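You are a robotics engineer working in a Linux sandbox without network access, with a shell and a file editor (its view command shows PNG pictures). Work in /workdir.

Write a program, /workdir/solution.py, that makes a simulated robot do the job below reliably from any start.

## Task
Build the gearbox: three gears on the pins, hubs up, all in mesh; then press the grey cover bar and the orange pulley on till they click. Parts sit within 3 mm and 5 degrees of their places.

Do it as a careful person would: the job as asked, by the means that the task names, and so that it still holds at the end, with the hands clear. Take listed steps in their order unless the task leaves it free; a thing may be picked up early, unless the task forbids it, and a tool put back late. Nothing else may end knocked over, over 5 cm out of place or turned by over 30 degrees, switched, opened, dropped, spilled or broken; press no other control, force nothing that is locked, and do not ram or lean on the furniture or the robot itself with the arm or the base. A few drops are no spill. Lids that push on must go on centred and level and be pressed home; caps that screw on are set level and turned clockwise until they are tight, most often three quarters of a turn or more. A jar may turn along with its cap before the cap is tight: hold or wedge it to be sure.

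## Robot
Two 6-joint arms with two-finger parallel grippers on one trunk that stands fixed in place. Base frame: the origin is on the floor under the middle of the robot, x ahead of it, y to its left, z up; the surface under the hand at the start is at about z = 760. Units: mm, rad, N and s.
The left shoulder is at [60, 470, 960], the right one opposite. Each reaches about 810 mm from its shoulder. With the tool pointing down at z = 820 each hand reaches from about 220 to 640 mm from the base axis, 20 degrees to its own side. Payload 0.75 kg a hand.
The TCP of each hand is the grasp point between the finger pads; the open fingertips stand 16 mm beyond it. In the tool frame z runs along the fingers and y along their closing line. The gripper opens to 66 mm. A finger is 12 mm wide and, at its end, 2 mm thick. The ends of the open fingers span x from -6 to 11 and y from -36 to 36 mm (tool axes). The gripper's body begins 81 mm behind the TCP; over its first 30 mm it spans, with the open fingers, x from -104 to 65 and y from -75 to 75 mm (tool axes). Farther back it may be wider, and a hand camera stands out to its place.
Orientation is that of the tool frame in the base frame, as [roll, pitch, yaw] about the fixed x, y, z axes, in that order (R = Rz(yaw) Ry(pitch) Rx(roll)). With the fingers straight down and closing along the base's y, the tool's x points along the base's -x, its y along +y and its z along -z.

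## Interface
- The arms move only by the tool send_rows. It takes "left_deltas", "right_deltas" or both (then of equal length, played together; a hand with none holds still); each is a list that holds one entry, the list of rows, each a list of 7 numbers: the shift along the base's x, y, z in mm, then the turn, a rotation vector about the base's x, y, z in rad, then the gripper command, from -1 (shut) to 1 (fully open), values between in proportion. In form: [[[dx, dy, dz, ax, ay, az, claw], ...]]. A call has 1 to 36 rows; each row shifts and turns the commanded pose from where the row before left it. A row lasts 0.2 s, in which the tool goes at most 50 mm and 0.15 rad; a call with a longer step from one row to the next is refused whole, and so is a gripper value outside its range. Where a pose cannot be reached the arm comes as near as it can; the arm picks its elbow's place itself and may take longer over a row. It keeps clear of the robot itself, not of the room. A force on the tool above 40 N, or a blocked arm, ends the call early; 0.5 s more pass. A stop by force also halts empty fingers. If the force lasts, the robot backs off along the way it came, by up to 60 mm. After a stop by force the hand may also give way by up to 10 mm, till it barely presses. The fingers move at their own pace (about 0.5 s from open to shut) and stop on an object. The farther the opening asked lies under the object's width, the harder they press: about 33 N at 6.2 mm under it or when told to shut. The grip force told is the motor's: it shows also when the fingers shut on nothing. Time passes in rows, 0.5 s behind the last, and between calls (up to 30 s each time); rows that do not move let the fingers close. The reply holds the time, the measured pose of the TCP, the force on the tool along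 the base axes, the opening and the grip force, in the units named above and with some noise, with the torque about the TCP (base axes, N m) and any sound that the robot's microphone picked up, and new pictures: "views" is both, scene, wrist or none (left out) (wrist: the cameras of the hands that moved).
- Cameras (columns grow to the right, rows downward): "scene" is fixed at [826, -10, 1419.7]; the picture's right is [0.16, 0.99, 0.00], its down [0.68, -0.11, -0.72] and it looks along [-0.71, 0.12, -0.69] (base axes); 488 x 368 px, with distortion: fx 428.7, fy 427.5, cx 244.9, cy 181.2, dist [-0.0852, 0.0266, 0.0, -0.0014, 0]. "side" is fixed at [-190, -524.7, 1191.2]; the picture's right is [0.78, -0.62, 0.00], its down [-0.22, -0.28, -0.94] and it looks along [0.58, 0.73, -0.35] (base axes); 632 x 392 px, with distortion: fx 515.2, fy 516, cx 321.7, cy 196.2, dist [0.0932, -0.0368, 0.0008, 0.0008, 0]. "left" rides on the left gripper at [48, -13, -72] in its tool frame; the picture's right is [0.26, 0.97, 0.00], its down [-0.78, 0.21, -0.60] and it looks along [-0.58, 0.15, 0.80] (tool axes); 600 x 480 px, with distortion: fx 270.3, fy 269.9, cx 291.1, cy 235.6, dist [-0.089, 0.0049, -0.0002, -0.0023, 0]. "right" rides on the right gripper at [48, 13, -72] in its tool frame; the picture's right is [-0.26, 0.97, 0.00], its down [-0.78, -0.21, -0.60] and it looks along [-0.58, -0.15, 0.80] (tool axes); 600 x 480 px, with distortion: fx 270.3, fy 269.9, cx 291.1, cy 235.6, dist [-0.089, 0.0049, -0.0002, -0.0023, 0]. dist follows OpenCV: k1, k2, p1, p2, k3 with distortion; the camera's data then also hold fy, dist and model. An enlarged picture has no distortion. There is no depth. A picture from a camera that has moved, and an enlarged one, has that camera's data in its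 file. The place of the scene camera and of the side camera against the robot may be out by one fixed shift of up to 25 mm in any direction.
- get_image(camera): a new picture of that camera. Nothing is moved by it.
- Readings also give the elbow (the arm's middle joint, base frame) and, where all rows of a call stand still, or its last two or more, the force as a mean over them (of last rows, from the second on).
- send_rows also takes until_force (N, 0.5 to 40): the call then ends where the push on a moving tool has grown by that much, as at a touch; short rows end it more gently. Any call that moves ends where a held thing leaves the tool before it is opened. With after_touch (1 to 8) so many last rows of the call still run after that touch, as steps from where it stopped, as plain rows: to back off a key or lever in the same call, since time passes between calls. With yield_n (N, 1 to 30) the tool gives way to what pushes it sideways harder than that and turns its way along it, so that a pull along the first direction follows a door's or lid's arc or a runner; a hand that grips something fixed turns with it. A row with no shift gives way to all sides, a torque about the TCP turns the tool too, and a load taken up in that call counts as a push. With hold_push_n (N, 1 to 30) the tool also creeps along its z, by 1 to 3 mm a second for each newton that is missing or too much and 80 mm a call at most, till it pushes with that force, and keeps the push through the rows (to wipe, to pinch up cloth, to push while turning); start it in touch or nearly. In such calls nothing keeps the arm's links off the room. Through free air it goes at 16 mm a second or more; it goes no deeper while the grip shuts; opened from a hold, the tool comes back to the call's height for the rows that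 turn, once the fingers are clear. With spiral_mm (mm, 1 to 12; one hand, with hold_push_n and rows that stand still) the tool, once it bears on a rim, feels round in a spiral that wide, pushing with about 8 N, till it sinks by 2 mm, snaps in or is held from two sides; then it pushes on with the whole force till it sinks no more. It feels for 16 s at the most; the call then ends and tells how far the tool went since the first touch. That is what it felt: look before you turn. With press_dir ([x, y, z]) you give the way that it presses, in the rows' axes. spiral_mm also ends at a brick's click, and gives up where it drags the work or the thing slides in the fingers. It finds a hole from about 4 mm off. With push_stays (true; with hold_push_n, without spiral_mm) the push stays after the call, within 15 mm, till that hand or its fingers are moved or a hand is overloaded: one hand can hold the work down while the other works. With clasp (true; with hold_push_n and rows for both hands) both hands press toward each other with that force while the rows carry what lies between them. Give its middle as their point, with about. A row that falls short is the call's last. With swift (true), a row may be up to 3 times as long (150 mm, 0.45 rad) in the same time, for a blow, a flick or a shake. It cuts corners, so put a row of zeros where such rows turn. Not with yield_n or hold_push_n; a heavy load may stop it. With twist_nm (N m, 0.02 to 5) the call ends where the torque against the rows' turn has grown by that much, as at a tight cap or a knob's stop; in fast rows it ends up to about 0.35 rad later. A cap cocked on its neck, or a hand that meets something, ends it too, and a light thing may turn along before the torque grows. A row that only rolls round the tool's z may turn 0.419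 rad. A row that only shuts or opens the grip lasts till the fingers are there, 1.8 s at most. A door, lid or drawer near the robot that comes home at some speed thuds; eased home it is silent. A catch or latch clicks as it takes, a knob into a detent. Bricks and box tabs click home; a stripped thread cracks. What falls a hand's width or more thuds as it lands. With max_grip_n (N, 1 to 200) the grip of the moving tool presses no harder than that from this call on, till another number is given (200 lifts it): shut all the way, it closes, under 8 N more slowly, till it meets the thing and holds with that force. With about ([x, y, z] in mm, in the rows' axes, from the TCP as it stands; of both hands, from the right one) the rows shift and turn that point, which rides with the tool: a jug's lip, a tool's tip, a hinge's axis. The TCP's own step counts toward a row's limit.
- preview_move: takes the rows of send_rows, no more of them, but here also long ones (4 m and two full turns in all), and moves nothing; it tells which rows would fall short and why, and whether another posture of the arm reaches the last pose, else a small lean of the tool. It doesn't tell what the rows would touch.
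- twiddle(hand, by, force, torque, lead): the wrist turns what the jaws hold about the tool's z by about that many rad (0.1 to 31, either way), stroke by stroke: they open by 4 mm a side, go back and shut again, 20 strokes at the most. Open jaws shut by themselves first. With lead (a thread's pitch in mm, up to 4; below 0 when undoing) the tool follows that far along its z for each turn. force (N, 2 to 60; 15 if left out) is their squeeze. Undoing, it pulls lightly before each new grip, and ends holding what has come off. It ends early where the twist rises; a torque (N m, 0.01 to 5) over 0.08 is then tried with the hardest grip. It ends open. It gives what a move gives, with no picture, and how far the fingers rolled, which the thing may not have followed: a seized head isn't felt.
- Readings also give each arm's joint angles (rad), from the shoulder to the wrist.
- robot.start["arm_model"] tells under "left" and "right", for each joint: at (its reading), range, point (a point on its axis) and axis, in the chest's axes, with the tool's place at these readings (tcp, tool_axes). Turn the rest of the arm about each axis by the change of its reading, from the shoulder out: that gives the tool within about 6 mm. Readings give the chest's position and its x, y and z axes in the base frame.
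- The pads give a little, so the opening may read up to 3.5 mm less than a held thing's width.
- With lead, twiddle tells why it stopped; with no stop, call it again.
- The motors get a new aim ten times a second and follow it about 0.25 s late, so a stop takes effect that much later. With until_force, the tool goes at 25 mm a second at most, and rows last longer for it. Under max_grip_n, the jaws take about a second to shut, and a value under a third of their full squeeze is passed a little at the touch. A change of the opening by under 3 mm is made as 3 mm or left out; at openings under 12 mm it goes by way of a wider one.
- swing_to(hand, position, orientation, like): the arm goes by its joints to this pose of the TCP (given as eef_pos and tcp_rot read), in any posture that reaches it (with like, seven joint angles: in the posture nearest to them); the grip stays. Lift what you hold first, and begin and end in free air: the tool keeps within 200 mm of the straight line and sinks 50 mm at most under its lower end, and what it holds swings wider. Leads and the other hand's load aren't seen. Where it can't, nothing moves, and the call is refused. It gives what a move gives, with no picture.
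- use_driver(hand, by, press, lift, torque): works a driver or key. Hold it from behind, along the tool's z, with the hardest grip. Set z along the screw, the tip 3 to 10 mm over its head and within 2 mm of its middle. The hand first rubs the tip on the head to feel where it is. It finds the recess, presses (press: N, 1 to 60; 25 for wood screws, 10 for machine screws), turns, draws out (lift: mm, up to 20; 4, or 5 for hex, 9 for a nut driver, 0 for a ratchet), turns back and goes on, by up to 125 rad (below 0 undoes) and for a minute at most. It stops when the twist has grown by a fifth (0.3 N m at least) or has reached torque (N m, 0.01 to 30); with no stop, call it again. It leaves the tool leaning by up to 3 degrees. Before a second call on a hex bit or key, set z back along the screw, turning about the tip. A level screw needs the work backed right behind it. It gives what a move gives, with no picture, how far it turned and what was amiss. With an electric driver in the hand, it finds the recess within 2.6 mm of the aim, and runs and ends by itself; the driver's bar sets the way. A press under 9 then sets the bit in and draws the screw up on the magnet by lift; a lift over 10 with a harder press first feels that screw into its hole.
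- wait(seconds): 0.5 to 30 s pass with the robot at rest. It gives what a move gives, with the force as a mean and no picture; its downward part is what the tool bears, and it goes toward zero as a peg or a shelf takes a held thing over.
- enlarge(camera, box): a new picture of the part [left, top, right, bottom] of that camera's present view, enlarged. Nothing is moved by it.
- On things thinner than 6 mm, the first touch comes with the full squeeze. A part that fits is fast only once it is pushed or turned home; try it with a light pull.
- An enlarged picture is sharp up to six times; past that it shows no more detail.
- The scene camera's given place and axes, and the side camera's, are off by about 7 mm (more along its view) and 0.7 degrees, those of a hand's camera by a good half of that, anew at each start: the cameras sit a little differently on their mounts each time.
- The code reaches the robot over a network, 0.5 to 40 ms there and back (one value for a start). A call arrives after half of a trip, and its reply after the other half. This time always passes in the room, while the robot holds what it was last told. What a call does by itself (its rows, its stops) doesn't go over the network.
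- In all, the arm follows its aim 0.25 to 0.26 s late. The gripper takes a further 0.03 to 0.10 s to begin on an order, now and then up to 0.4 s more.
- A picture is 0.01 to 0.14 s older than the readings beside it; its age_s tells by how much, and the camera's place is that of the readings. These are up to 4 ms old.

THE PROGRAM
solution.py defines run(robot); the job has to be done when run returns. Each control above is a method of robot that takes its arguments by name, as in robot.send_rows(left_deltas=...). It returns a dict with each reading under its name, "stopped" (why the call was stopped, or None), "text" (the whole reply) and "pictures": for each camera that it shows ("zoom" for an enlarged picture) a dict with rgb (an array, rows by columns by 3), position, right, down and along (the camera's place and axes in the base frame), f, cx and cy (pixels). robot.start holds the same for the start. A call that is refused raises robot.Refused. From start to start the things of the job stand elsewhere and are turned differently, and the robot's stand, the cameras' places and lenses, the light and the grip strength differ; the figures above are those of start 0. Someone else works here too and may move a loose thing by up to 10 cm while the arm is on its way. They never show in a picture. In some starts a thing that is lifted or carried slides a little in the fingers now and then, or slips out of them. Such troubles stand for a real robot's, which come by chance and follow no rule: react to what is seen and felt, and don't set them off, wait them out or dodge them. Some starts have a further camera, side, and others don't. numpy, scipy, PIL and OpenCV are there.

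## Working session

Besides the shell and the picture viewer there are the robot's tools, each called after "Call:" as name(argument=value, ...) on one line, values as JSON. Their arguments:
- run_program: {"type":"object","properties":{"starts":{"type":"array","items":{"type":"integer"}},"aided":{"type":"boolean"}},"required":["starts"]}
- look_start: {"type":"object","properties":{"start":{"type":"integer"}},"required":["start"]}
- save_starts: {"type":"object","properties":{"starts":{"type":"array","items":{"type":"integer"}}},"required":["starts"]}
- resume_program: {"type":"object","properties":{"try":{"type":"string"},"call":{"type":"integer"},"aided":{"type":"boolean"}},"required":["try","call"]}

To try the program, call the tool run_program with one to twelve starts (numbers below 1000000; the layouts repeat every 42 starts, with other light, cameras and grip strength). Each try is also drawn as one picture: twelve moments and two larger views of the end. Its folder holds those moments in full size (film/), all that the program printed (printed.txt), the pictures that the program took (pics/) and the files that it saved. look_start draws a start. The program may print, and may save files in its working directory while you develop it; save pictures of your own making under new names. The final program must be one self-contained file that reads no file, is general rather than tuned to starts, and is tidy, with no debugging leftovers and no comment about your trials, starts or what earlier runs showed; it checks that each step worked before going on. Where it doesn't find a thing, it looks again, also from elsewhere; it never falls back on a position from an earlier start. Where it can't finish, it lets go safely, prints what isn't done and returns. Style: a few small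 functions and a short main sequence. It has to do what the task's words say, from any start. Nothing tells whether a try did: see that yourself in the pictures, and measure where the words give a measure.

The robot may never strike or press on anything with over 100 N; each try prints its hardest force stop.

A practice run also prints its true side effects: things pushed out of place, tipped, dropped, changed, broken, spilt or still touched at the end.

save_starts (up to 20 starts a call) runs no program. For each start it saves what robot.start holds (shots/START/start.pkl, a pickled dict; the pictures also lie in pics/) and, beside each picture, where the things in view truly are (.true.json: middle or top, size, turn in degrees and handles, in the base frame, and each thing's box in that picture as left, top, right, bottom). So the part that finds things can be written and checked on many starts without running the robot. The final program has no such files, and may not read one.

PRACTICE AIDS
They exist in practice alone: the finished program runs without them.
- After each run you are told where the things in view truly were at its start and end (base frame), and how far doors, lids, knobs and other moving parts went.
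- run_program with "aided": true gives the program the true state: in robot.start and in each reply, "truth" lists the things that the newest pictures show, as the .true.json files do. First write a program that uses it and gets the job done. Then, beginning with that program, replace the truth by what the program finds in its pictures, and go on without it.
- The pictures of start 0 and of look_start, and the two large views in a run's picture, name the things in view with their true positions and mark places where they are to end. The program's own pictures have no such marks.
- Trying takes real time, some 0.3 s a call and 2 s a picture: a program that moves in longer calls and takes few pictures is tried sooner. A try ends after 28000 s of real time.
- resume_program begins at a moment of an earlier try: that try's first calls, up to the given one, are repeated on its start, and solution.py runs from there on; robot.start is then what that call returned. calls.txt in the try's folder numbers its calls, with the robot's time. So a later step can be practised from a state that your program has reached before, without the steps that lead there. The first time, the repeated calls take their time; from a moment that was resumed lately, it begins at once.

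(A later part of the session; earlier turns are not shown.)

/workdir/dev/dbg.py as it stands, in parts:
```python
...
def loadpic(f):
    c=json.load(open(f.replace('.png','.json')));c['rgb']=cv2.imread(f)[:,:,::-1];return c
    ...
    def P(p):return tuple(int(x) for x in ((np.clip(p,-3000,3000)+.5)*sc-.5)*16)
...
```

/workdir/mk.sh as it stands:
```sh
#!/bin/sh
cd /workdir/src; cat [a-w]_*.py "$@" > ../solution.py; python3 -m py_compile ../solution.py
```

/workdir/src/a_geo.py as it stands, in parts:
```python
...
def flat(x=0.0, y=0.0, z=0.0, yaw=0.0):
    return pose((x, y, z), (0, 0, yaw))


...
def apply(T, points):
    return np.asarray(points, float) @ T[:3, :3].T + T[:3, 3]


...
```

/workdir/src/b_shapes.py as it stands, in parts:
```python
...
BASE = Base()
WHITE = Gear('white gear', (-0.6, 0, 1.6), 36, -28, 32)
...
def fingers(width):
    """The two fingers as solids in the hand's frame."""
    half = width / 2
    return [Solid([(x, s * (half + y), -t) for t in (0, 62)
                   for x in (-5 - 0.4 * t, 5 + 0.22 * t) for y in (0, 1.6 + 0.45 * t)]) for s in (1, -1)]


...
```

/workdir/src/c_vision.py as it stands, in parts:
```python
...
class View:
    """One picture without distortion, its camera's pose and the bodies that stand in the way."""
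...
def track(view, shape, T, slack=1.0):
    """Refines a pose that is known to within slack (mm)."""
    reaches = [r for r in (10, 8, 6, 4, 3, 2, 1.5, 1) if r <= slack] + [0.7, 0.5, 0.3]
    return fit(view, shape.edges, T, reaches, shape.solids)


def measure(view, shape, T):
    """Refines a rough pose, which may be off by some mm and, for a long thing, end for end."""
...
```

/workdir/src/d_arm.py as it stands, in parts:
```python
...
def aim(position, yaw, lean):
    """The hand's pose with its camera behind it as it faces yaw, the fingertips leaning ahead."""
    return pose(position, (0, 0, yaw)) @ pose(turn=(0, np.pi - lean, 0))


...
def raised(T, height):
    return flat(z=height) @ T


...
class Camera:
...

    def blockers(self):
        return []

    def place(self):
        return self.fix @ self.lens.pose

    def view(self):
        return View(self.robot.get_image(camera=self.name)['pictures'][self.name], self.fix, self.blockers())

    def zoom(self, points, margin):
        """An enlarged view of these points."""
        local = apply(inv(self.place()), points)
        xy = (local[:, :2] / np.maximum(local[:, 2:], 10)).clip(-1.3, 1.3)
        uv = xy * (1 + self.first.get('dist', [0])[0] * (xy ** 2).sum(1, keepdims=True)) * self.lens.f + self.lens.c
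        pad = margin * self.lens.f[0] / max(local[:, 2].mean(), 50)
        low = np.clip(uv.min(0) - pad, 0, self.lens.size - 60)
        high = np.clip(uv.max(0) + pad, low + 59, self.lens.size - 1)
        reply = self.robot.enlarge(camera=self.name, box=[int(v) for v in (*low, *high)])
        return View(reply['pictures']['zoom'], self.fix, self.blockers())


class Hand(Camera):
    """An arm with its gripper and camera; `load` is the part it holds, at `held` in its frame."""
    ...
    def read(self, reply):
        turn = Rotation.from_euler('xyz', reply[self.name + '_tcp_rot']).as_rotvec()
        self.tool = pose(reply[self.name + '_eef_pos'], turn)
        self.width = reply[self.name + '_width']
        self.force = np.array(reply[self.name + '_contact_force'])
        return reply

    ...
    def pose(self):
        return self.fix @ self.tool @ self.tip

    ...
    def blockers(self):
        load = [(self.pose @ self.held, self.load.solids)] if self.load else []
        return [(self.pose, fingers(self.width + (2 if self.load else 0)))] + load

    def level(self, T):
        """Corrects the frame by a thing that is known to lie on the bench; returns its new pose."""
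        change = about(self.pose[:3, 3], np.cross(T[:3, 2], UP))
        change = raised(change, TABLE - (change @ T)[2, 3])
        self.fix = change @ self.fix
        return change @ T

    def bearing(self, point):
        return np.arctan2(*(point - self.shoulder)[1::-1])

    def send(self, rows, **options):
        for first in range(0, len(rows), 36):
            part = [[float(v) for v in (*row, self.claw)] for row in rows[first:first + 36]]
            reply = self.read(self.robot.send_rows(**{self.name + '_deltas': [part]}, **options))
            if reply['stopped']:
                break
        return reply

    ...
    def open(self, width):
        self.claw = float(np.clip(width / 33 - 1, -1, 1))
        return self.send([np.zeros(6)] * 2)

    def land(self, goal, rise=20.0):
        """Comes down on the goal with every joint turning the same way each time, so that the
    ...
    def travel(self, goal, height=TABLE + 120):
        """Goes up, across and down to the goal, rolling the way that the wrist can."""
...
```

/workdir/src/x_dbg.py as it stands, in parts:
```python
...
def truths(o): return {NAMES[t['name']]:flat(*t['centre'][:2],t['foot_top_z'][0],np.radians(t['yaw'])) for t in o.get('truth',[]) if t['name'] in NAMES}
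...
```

View /workdir/v/a.png

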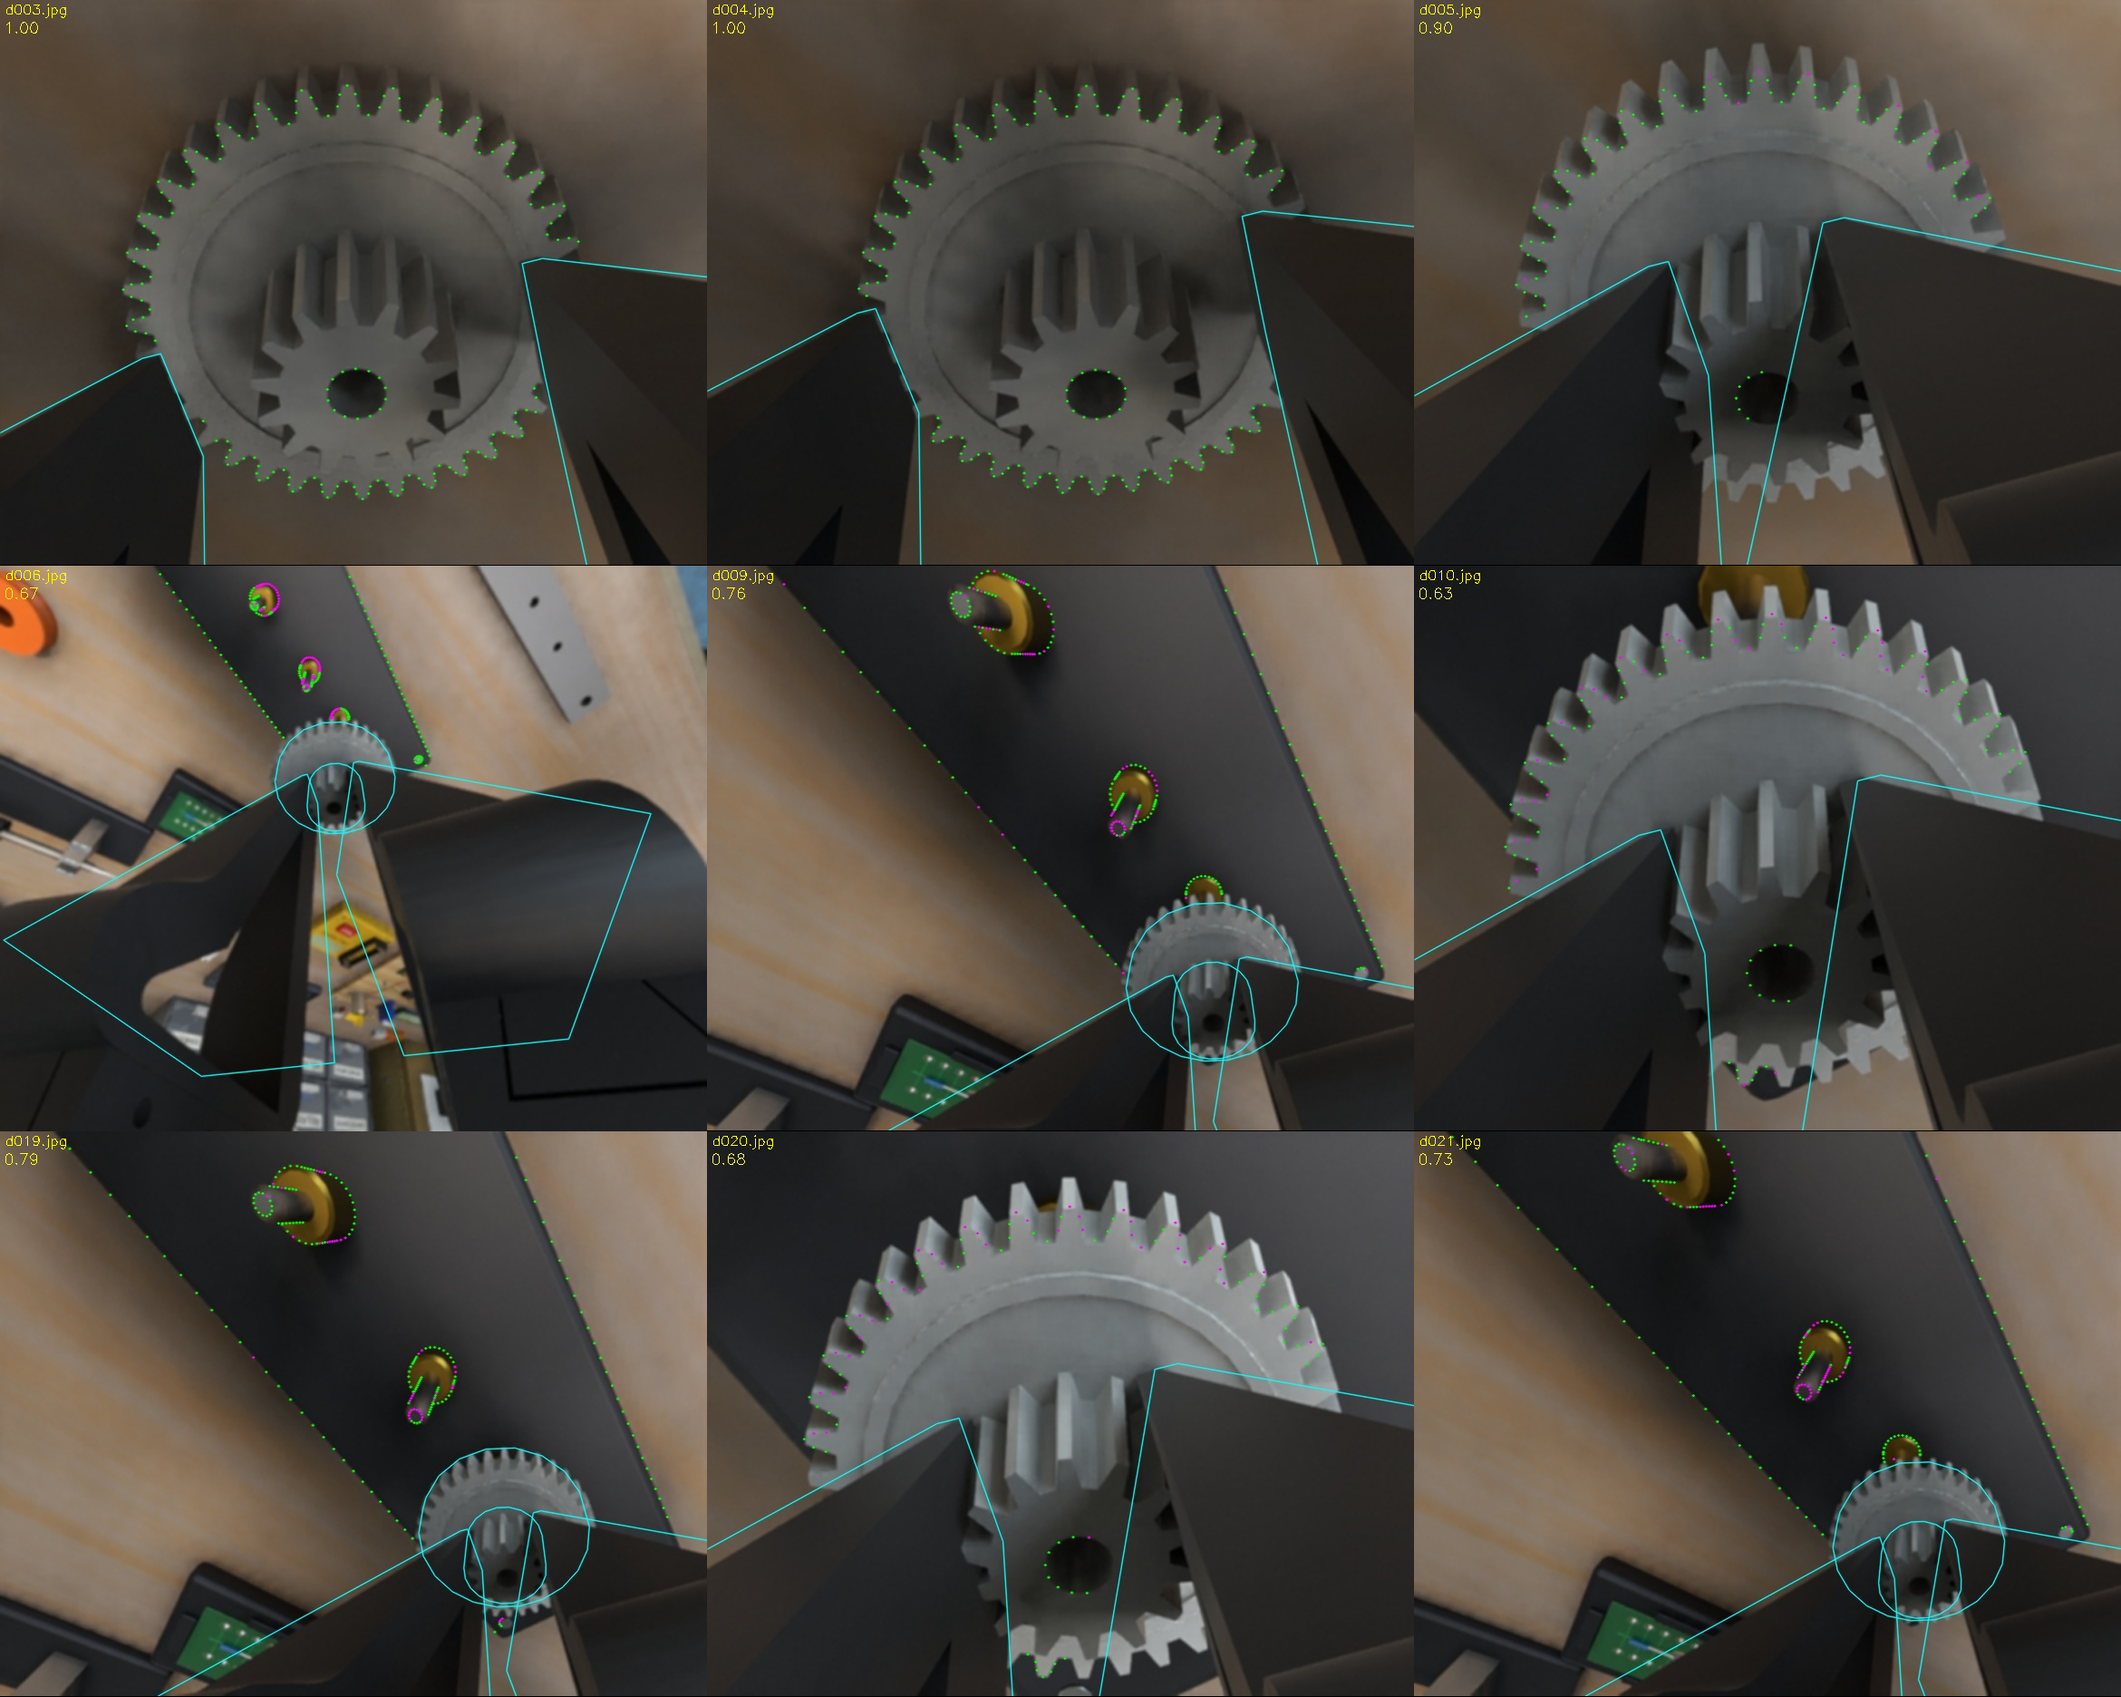

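```bash
cd /workdir; tail -22 runs/009_start0/calls.txt | cut -c1-260; ls runs/009_start0/pics | grep png | tr '\n' ' '; cat > dev/c1.py <<'E'
import cv2,numpy as np,glob
f=sorted(glob.glob('runs/009_start0/pics/*zoom.png'))
im=cv2.imread(f[9]);a=cv2.resize(im[0:280,160:440],None,fx=4,fy=4,interpolation=cv2.INTER_CUBIC)
im=cv2.imread('runs/005_start0/pics/019_zoom.png');b=cv2.resize(im[130:320,260:540],None,fx=4,fy=4,interpolation=cv2.INTER_CUBIC)
b=np.pad(b,((0,a.shape[0]-b.shape[0]),(0,0),(0,0)))
cv2.imwrite('v/a.png',(np.hstack([a,b])/255.)**.7*255)
E
python3 dev/c1.py
```

```text
30 31.7 s enlarge
31 31.8 s enlarge
32 34.4 s send_rows
33 34.4 s enlarge
34 34.5 s enlarge
35 37.2 s send_rows
36 37.3 s enlarge
37 37.4 s enlarge
38 39.1 s send_rows
39 40.6 s send_rows
40 40.6 s enlarge
41 40.7 s enlarge
42 58.7 s send_rows
43 58.7 s enlarge
44 58.8 s enlarge
45 62.4 s send_rows
46 62.5 s enlarge
47 62.6 s enlarge
48 64.0 s send_rows
49 65.9 s send_rows
50 66.0 s get_image
51 67.1 s send_rows
000_left.png 000_right.png 000_scene.png 000_side.png 004_zoom.png 005_right.png 006_zoom.png 009_zoom.png 012_zoom.png 014_zoom.png 017_zoom.png 020_zoom.png 023_right.png 025_zoom.png 026_zoom.png 028_zoom.png 029_zoom.png 032_zoom.png 033_zoom.png 035_zoom.png 036_zoom.png 039_zoom.png 040_zoom.png 042_zoom.png 043_zoom.png 047_zoom.png 048_zoom.png 051_zoom.png 052_zoom.png 054_zoom.png 055_zoom.png 059_scene.png [ WARN:0@0.215] global loadsave.cpp:1063 imwrite_ Unsupported depth image for selected encoder is fallbacked to CV_8U.
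```

View /workdir/v/a.png

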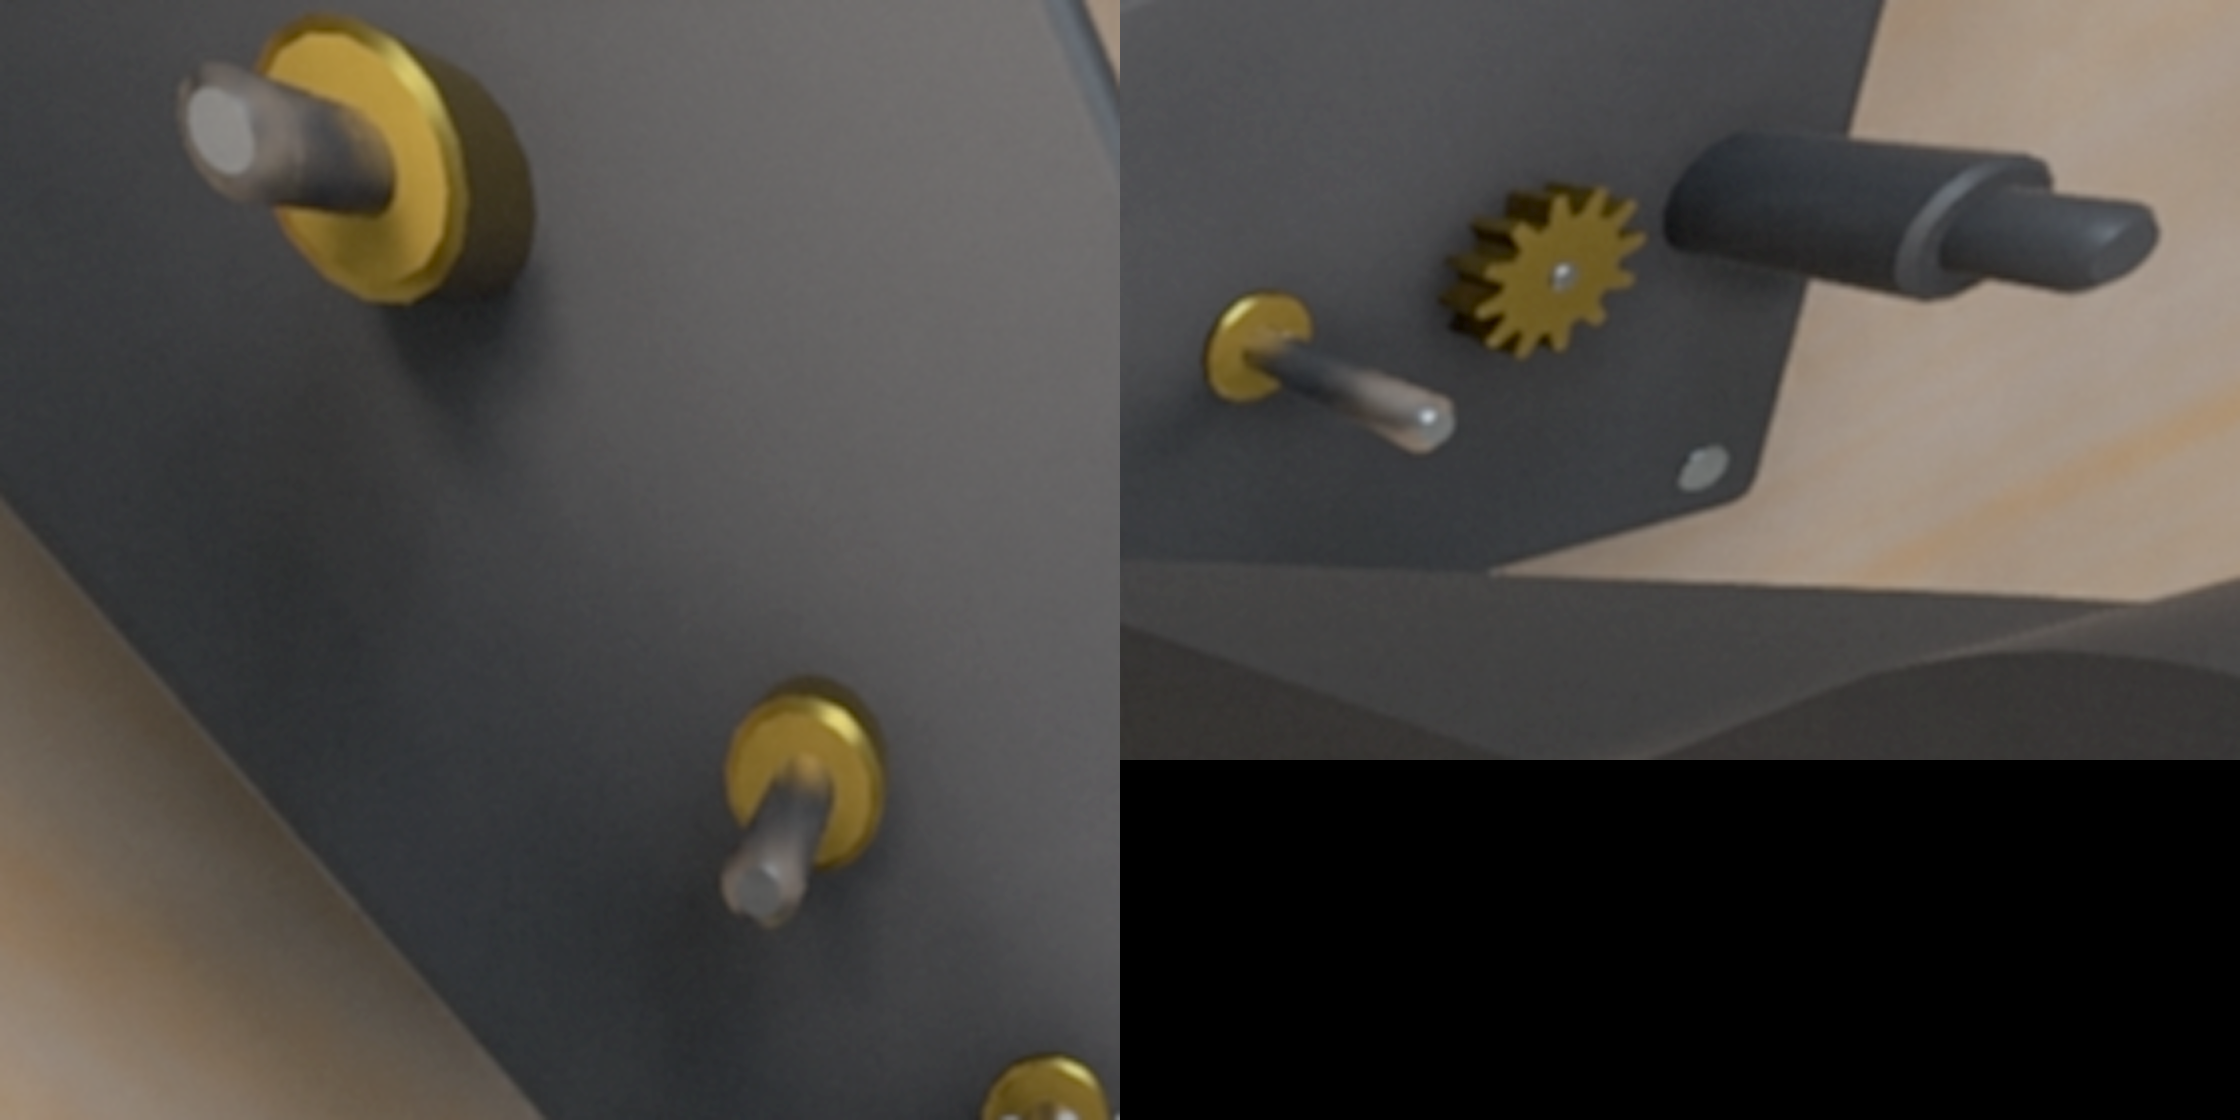

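```bash
cd /workdir; cat runs/009_start0/pics/043_zoom.json; cat > dev/t3.py <<'E'
exec(open('/workdir/dev/dbg.py').read())
st=pickle.load(open('shots/0/start.pkl','rb'))
tool=pose(st['right_eef_pos'],Rotation.from_euler('xyz',st['right_tcp_rot']).as_rotvec());mount=inv(tool)@View(st['pictures']['right']).pose;tip=pose((7.36,-.77,14.36))
H=pose((0,0,7),(0,np.pi+.1,0))
for n in (20,26,29,33,36,40,43,48,52,55):
    v=View(loadpic(f'runs/009_start0/pics/{n:03d}_zoom.png'));P=v.pose@inv(mount)@tip;v.blockers=[(P,fingers(14))]
    T,q=measure(v,WHITE,P@H) if n==20 else track(v,WHITE,P@H,1);H=inv(P)@T;print(n,P[:3,3],round(q,2),H[:3,3],np.degrees(H[:2,2]))
E
python3 dev/t3.py
```

```text
{"position": [321.4, -10.1, 916.2], "right": [-0.6948, 0.7183, 0.0346], "down": [0.5588, 0.5089, 0.6548], "along": [0.4528, 0.4743, -0.7551], "f": 1162.6, "cx": 341.4, "cy": 481.3, "age_s": 0.019}20 [ 278.41 -159.19  794.36] 0.9 [-0.49  0.13  5.1 ] [-5.53  0.68]
26 [353.79  24.63 842.39] 0.62 [-0.22  0.21  4.82] [-5.77  0.78]
29 [360.68  26.84 830.77] 0.63 [-0.07  0.34  4.59] [-5.74  0.5 ]
33 [359.49  23.4  832.29] 0.65 [-0.15  0.32  4.74] [-5.75  0.45]
36 [357.66  21.17 829.28] 0.64 [-0.15  0.27  4.67] [-5.75  0.6 ]
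40 [359.58  22.38 830.09] 0.65 [-0.14  0.29  4.69] [-5.75  0.51]
43 [357.09  23.92 832.44] 0.64 [-0.2   0.26  4.78] [-5.74  0.57]
48 [357.02  23.91 827.61] 0.64 [-0.26  0.26  4.82] [-5.72  0.6 ]
52 [360.48  29.76 827.06] 0.69 [-0.09  0.31  4.6 ] [-5.94  0.5 ]
55 [360.37  30.78 826.98] 0.64 [-0.08  0.29  4.62] [-5.96  0.44]
```

```bash
cd /workdir; python3 - <<'E'
s=open('src/d_arm.py').read()
s=s.replace("""    def view(self):
        return View(self.robot.get_image(camera=self.name)['pictures'][self.name], self.fix, self.blockers())
""","""    def develop(self, picture):
        return View(picture, self.fix)

    def view(self):
        return self.develop(self.robot.get_image(camera=self.name)['pictures'][self.name])
""").replace("""        return View(reply['pictures']['zoom'], self.fix, self.blockers())""","""        return self.develop(reply['pictures']['zoom'])""").replace("""    def blockers(self):
        return []

""","").replace("""    def blockers(self):
        load = [(self.pose @ self.held, self.load.solids)] if self.load else []
        return [(self.pose, fingers(self.width + (2 if self.load else 0)))] + load
""","""    def develop(self, picture):
        view = View(picture, self.fix)
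        self.tool = inv(self.fix) @ view.pose @ inv(self.mount)
        view.blockers = [(self.pose, fingers(self.width))]
        if self.load:
            view.blockers.append((self.pose @ self.held, self.load.solids))
        return view
""")
open('src/d_arm.py','w').write(s)
E
cat > src/x_exp2.py <<'E'
def run(robot):
    L,R=Hand(robot,'left'),Hand(robot,'right');tr=truths(robot.start)
    L.travel(aim((260,350,980),-.5,0));h=R;B=tr[BASE]
    P=apply(B,(-28,0,80));yaw=h.bearing(P);G=aim(P,yaw,.15);F=flat(*P,yaw)
    h.travel(raised(G,20));v=h.view();B,q=track(v,BASE,B,10);B=h.level(B);h.open(14)
    def rep(tag,o,vis=False):
        p=(inv(F)@h.pose)[:3,3];s=f"{tag} t={o['t']:.1f} {p} q={np.array(o['right_joint angles'])[[0,1,3,4,5,6]]*1000} F={F[:3,:3].T@h.force}"
        if vis:
            v=h.zoom(apply(B,BASE.corners),3);B2,q=track(v,BASE,B,1.5);s+=f" pic {(inv(F)@h.pose)[:3,3]} true {(inv(F)@B@inv(B2)@h.pose)[:3,3]} {q:.2f}"
        print(s)
    def wrist(d):
        z=h.pose[:3,2];w=np.cross(z,F[:3,:3]@d)/216
        return h.send([np.r_[np.cross(w,200*z),w]])
    for k in range(3):
        o=h.land(G);rep('land',o)
        for i in range(6):rep(' wait',h.read(robot.wait(seconds=.5)))
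    for name,d,n in(('r+',(.3,0,0),16),('r-',(-.3,0,0),22),('t+',(0,.3,0),16),('t-',(0,-.3,0),22)):
        for i in range(n):rep(name,wrist(np.array(d)),i%5==0)
    for i in range(14):rep('z',h.send([[0,0,-.5,0,0,0]]),i%5==0)
E
./mk.sh x_dbg.py x_exp2.py
```

```text
(no output)
```

Call:
run_program(starts=[0], aided=true)

```text
start 0: the program ran to its end; ended at 103 s after 136 calls; force stops 0; side effects: none; picture: runs/010_start0/film.png
truly, at the start (base frame, mm): gearbox base middle [349.0, 6.0, 794.0], turned -108.0 degrees; white gear middle [283.0, -140.0, 768.0], turned 37.0 degrees; red gear middle [411.0, 170.0, 768.0], turned 39.0 degrees; blue gear middle [408.0, 276.0, 776.0], turned 179.0 degrees; cover bar middle [255.0, 77.0, 764.0], turned -92.0 degrees; pulley middle [433.0, -122.0, 766.0], turned 89.0 degrees; green practice board middle [495.0, 15.0, 774.0], turned -90.0 degrees; steel board holder middle [495.0, 15.0, 767.0], turned -90.0 degrees; soldering iron middle [561.0, -105.0, 799.0], turned -90.0 degrees; soldering iron rest middle [560.0, -90.0, 783.0], turned -90.0 degrees; tester contact spring middle [521.0, 232.0, 785.0], slid to -0.0 (shut 0.0, open 2.0); first bay contact spring middle [576.0, 80.0, 791.0], slid to -0.0 (shut 0.0, open 2.0); test button middle [526.0, 188.0, 780.0], slid to -0.0 (shut 0.0, open 2.0); yellow battery tester middle [545.0, 205.0, 774.0], turned -94.0 degrees; white battery charger middle [620.0, 65.0, 777.0], turned -88.0 degrees; yellow bell button middle [552.0, 373.0, 779.0], slid to -0.0 (shut 0.0, open 2.0)
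truly, at the end (base frame, mm): gearbox base middle [349.0, 6.0, 794.0], turned -108.0 degrees; white gear middle [283.0, -140.0, 768.0], turned 37.0 degrees; red gear middle [411.0, 170.0, 768.0], turned 39.0 degrees; blue gear middle [408.0, 276.0, 776.0], turned 179.0 degrees; cover bar middle [255.0, 77.0, 764.0], turned -92.0 degrees; pulley middle [433.0, -122.0, 766.0], turned 89.0 degrees; green practice board middle [495.0, 15.0, 774.0], turned -90.0 degrees; steel board holder middle [495.0, 15.0, 767.0], turned -90.0 degrees; first bay contact spring middle [576.0, 80.0, 791.0], slid to -0.0 (shut 0.0, open 2.0); test button middle [526.0, 188.0, 780.0], slid to -0.0 (shut 0.0, open 2.0); soldering iron rest middle [560.0, -90.0, 783.0], turned -90.0 degrees; tester contact spring middle [521.0, 232.0, 785.0], slid to -0.0 (shut 0.0, open 2.0); yellow battery tester middle [545.0, 205.0, 774.0], turned -94.0 degrees; soldering iron middle [561.0, -105.0, 799.0], turned -90.0 degrees; white battery charger middle [620.0, 65.0, 777.0], turned -88.0 degrees; yellow bell button middle [552.0, 373.0, 779.0], slid to -0.0 (shut 0.0, open 2.0)
truly, parts that move: tester contact spring slides from 0 (shut) to 2 (open) mm: -0 at the start, -0 to -0 on the way, -0 at the end; first bay contact spring slides from 0 (shut) to 2 (open) mm: -0 at the start, -0 to -0 on the way, -0 at the end; test button slides from 0 (shut) to 2 (open) mm: -0 at the start, -0 to -0 on the way, -0 at the end; yellow bell button slides from 0 (shut) to 2 (open) mm: -0 at the start, -0 to -0 on the way, -0 at the end; servo dial turns from 0 (shut) to 180 (open) degrees: 0 at the start, 0 to 0 on the way, 0 at the end
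.    9. 1241.  -10.] F=[1.15 0.8  0.5 ]
t- t=85.6 [-4.55  1.2  -7.17] q=[1035.  857.  934.    9. 1241.  -10.] F=[-8.2  -0.09  0.  ]
t- t=86.4 [-4.81 -0.08 -7.08] q=[1035.  857.  934.    3. 1243.  -10.] F=[-8.61  0.6   0.  ]
t- t=87.1 [-4.81 -0.08 -6.98] q=[1035.  857.  934.    3. 1243.  -10.] F=[-8.42 -0.1  -1.1 ]
t- t=87.9 [-4.64 -0.12 -6.98] q=[1035.  857.  932.    3. 1243.  -10.] F=[-7.95  0.87 -0.6 ] pic [-4.19 -0.75 -7.13] true [-4.85 -0.24 -7.86] 0.74
t- t=88.7 [-4.71 -1.27 -6.68] q=[1035.  857.  932.   -3. 1244.   -3.] F=[-5.62  0.86 -0.2 ]
t- t=89.5 [-4.66 -1.36 -6.58] q=[1035.  857.  932.   -3. 1244.   -3.] F=[-5.71  0.22 -0.7 ]
t- t=90.2 [-4.57 -1.31 -6.58] q=[1035.  857.  932.   -3. 1244.   -3.] F=[-5.03 -0.54  0.5 ]
t- t=91.0 [-4.57 -1.31 -6.58] q=[1035.  857.  932.   -3. 1244.   -3.] F=[-4.67 -0.56 -0.2 ]
t- t=91.7 [-4.68 -2.39 -6.68] q=[1035.  857.  932.   -9. 1244.   -3.] F=[-4.61 -0.06  0.8 ] pic [-4.01 -3.15 -6.95] true [-4.38 -2.85 -7.58] 0.74
t- t=92.5 [-4.54 -2.42 -6.68] q=[1035.  857.  930.   -9. 1244.   -3.] F=[-3.12 -0.22 -0.5 ]
z t=93.3 [-4.16 -2.44 -6.67] q=[1035.  857.  930.   -9. 1241.   -3.] F=[-0.72  0.62  1.  ] pic [-3.46 -3.18 -6.8 ] true [-3.82 -2.82 -7.45] 0.73
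z t=94.1 [-3.99 -2.48 -6.67] q=[1035.  857.  930.   -9. 1241.   -3.] F=[-3.34  0.93  0.5 ]
z t=94.9 [-3.69 -2.41 -6.47] q=[1035.  859.  930.   -9. 1241.   -3.] F=[-3.33 -0.46  0.5 ]
z t=95.6 [-3.69 -2.41 -6.57] q=[1035.  859.  930.   -9. 1241.   -3.] F=[-3.29 -0.32  0.3 ]
z t=96.4 [-3.29 -2.43 -6.56] q=[1035.  859.  930.   -9. 1239.   -3.] F=[-4.63  0.16  1.1 ]
z t=97.1 [-3.29 -2.43 -6.56] q=[1035.  859.  930.   -9. 1239.   -3.] F=[-3.83 -0.41  1.3 ] pic [-2.66 -2.99 -6.84] true [-3.21 -2.73 -7.69] 0.72
z t=98.0 [-3.2  -2.41 -6.66] q=[1035.  859.  930.   -9. 1239.   -3.] F=[-3.72  0.    1.2 ]
z t=98.7 [-3.2  -2.41 -6.76] q=[1035.  859.  930.   -9. 1239.   -3.] F=[-4.   -1.09  1.7 ]
z t=99.5 [-3.2  -2.41 -6.76] q=[1035.  859.  930.   -9. 1239.   -3.] F=[-3.84 -0.18  1.7 ]
z t=100.2 [-2.41 -2.45 -6.85] q=[1035.  859.  930.  -10. 1234.   -3.] F=[1.41 0.37 1.5 ]
z t=101.0 [-1.95 -2.42 -6.94] q=[1035.  859.  930.  -10. 1232.   -3.] F=[2.16 0.47 2.  ] pic [-1.47 -2.93 -6.87] true [-1.77 -2.54 -7.9 ] 0.75
z t=101.8 [-2.08 -2.38 -7.14] q=[1035.  859.  932.  -10. 1232.   -3.] F=[ 1.47 -0.52  2.1 ]
z t=102.5 [-1.77 -2.45 -7.34] q=[1035.  859.  932.  -10. 1230.   -3.] F=[0.33 0.43 1.9 ]
z t=103.3 [-1.85 -2.5  -7.44] q=[1035.  859.  932.  -10. 1229.   -3.] F=[-0.2   0.34  2.3 ]
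```

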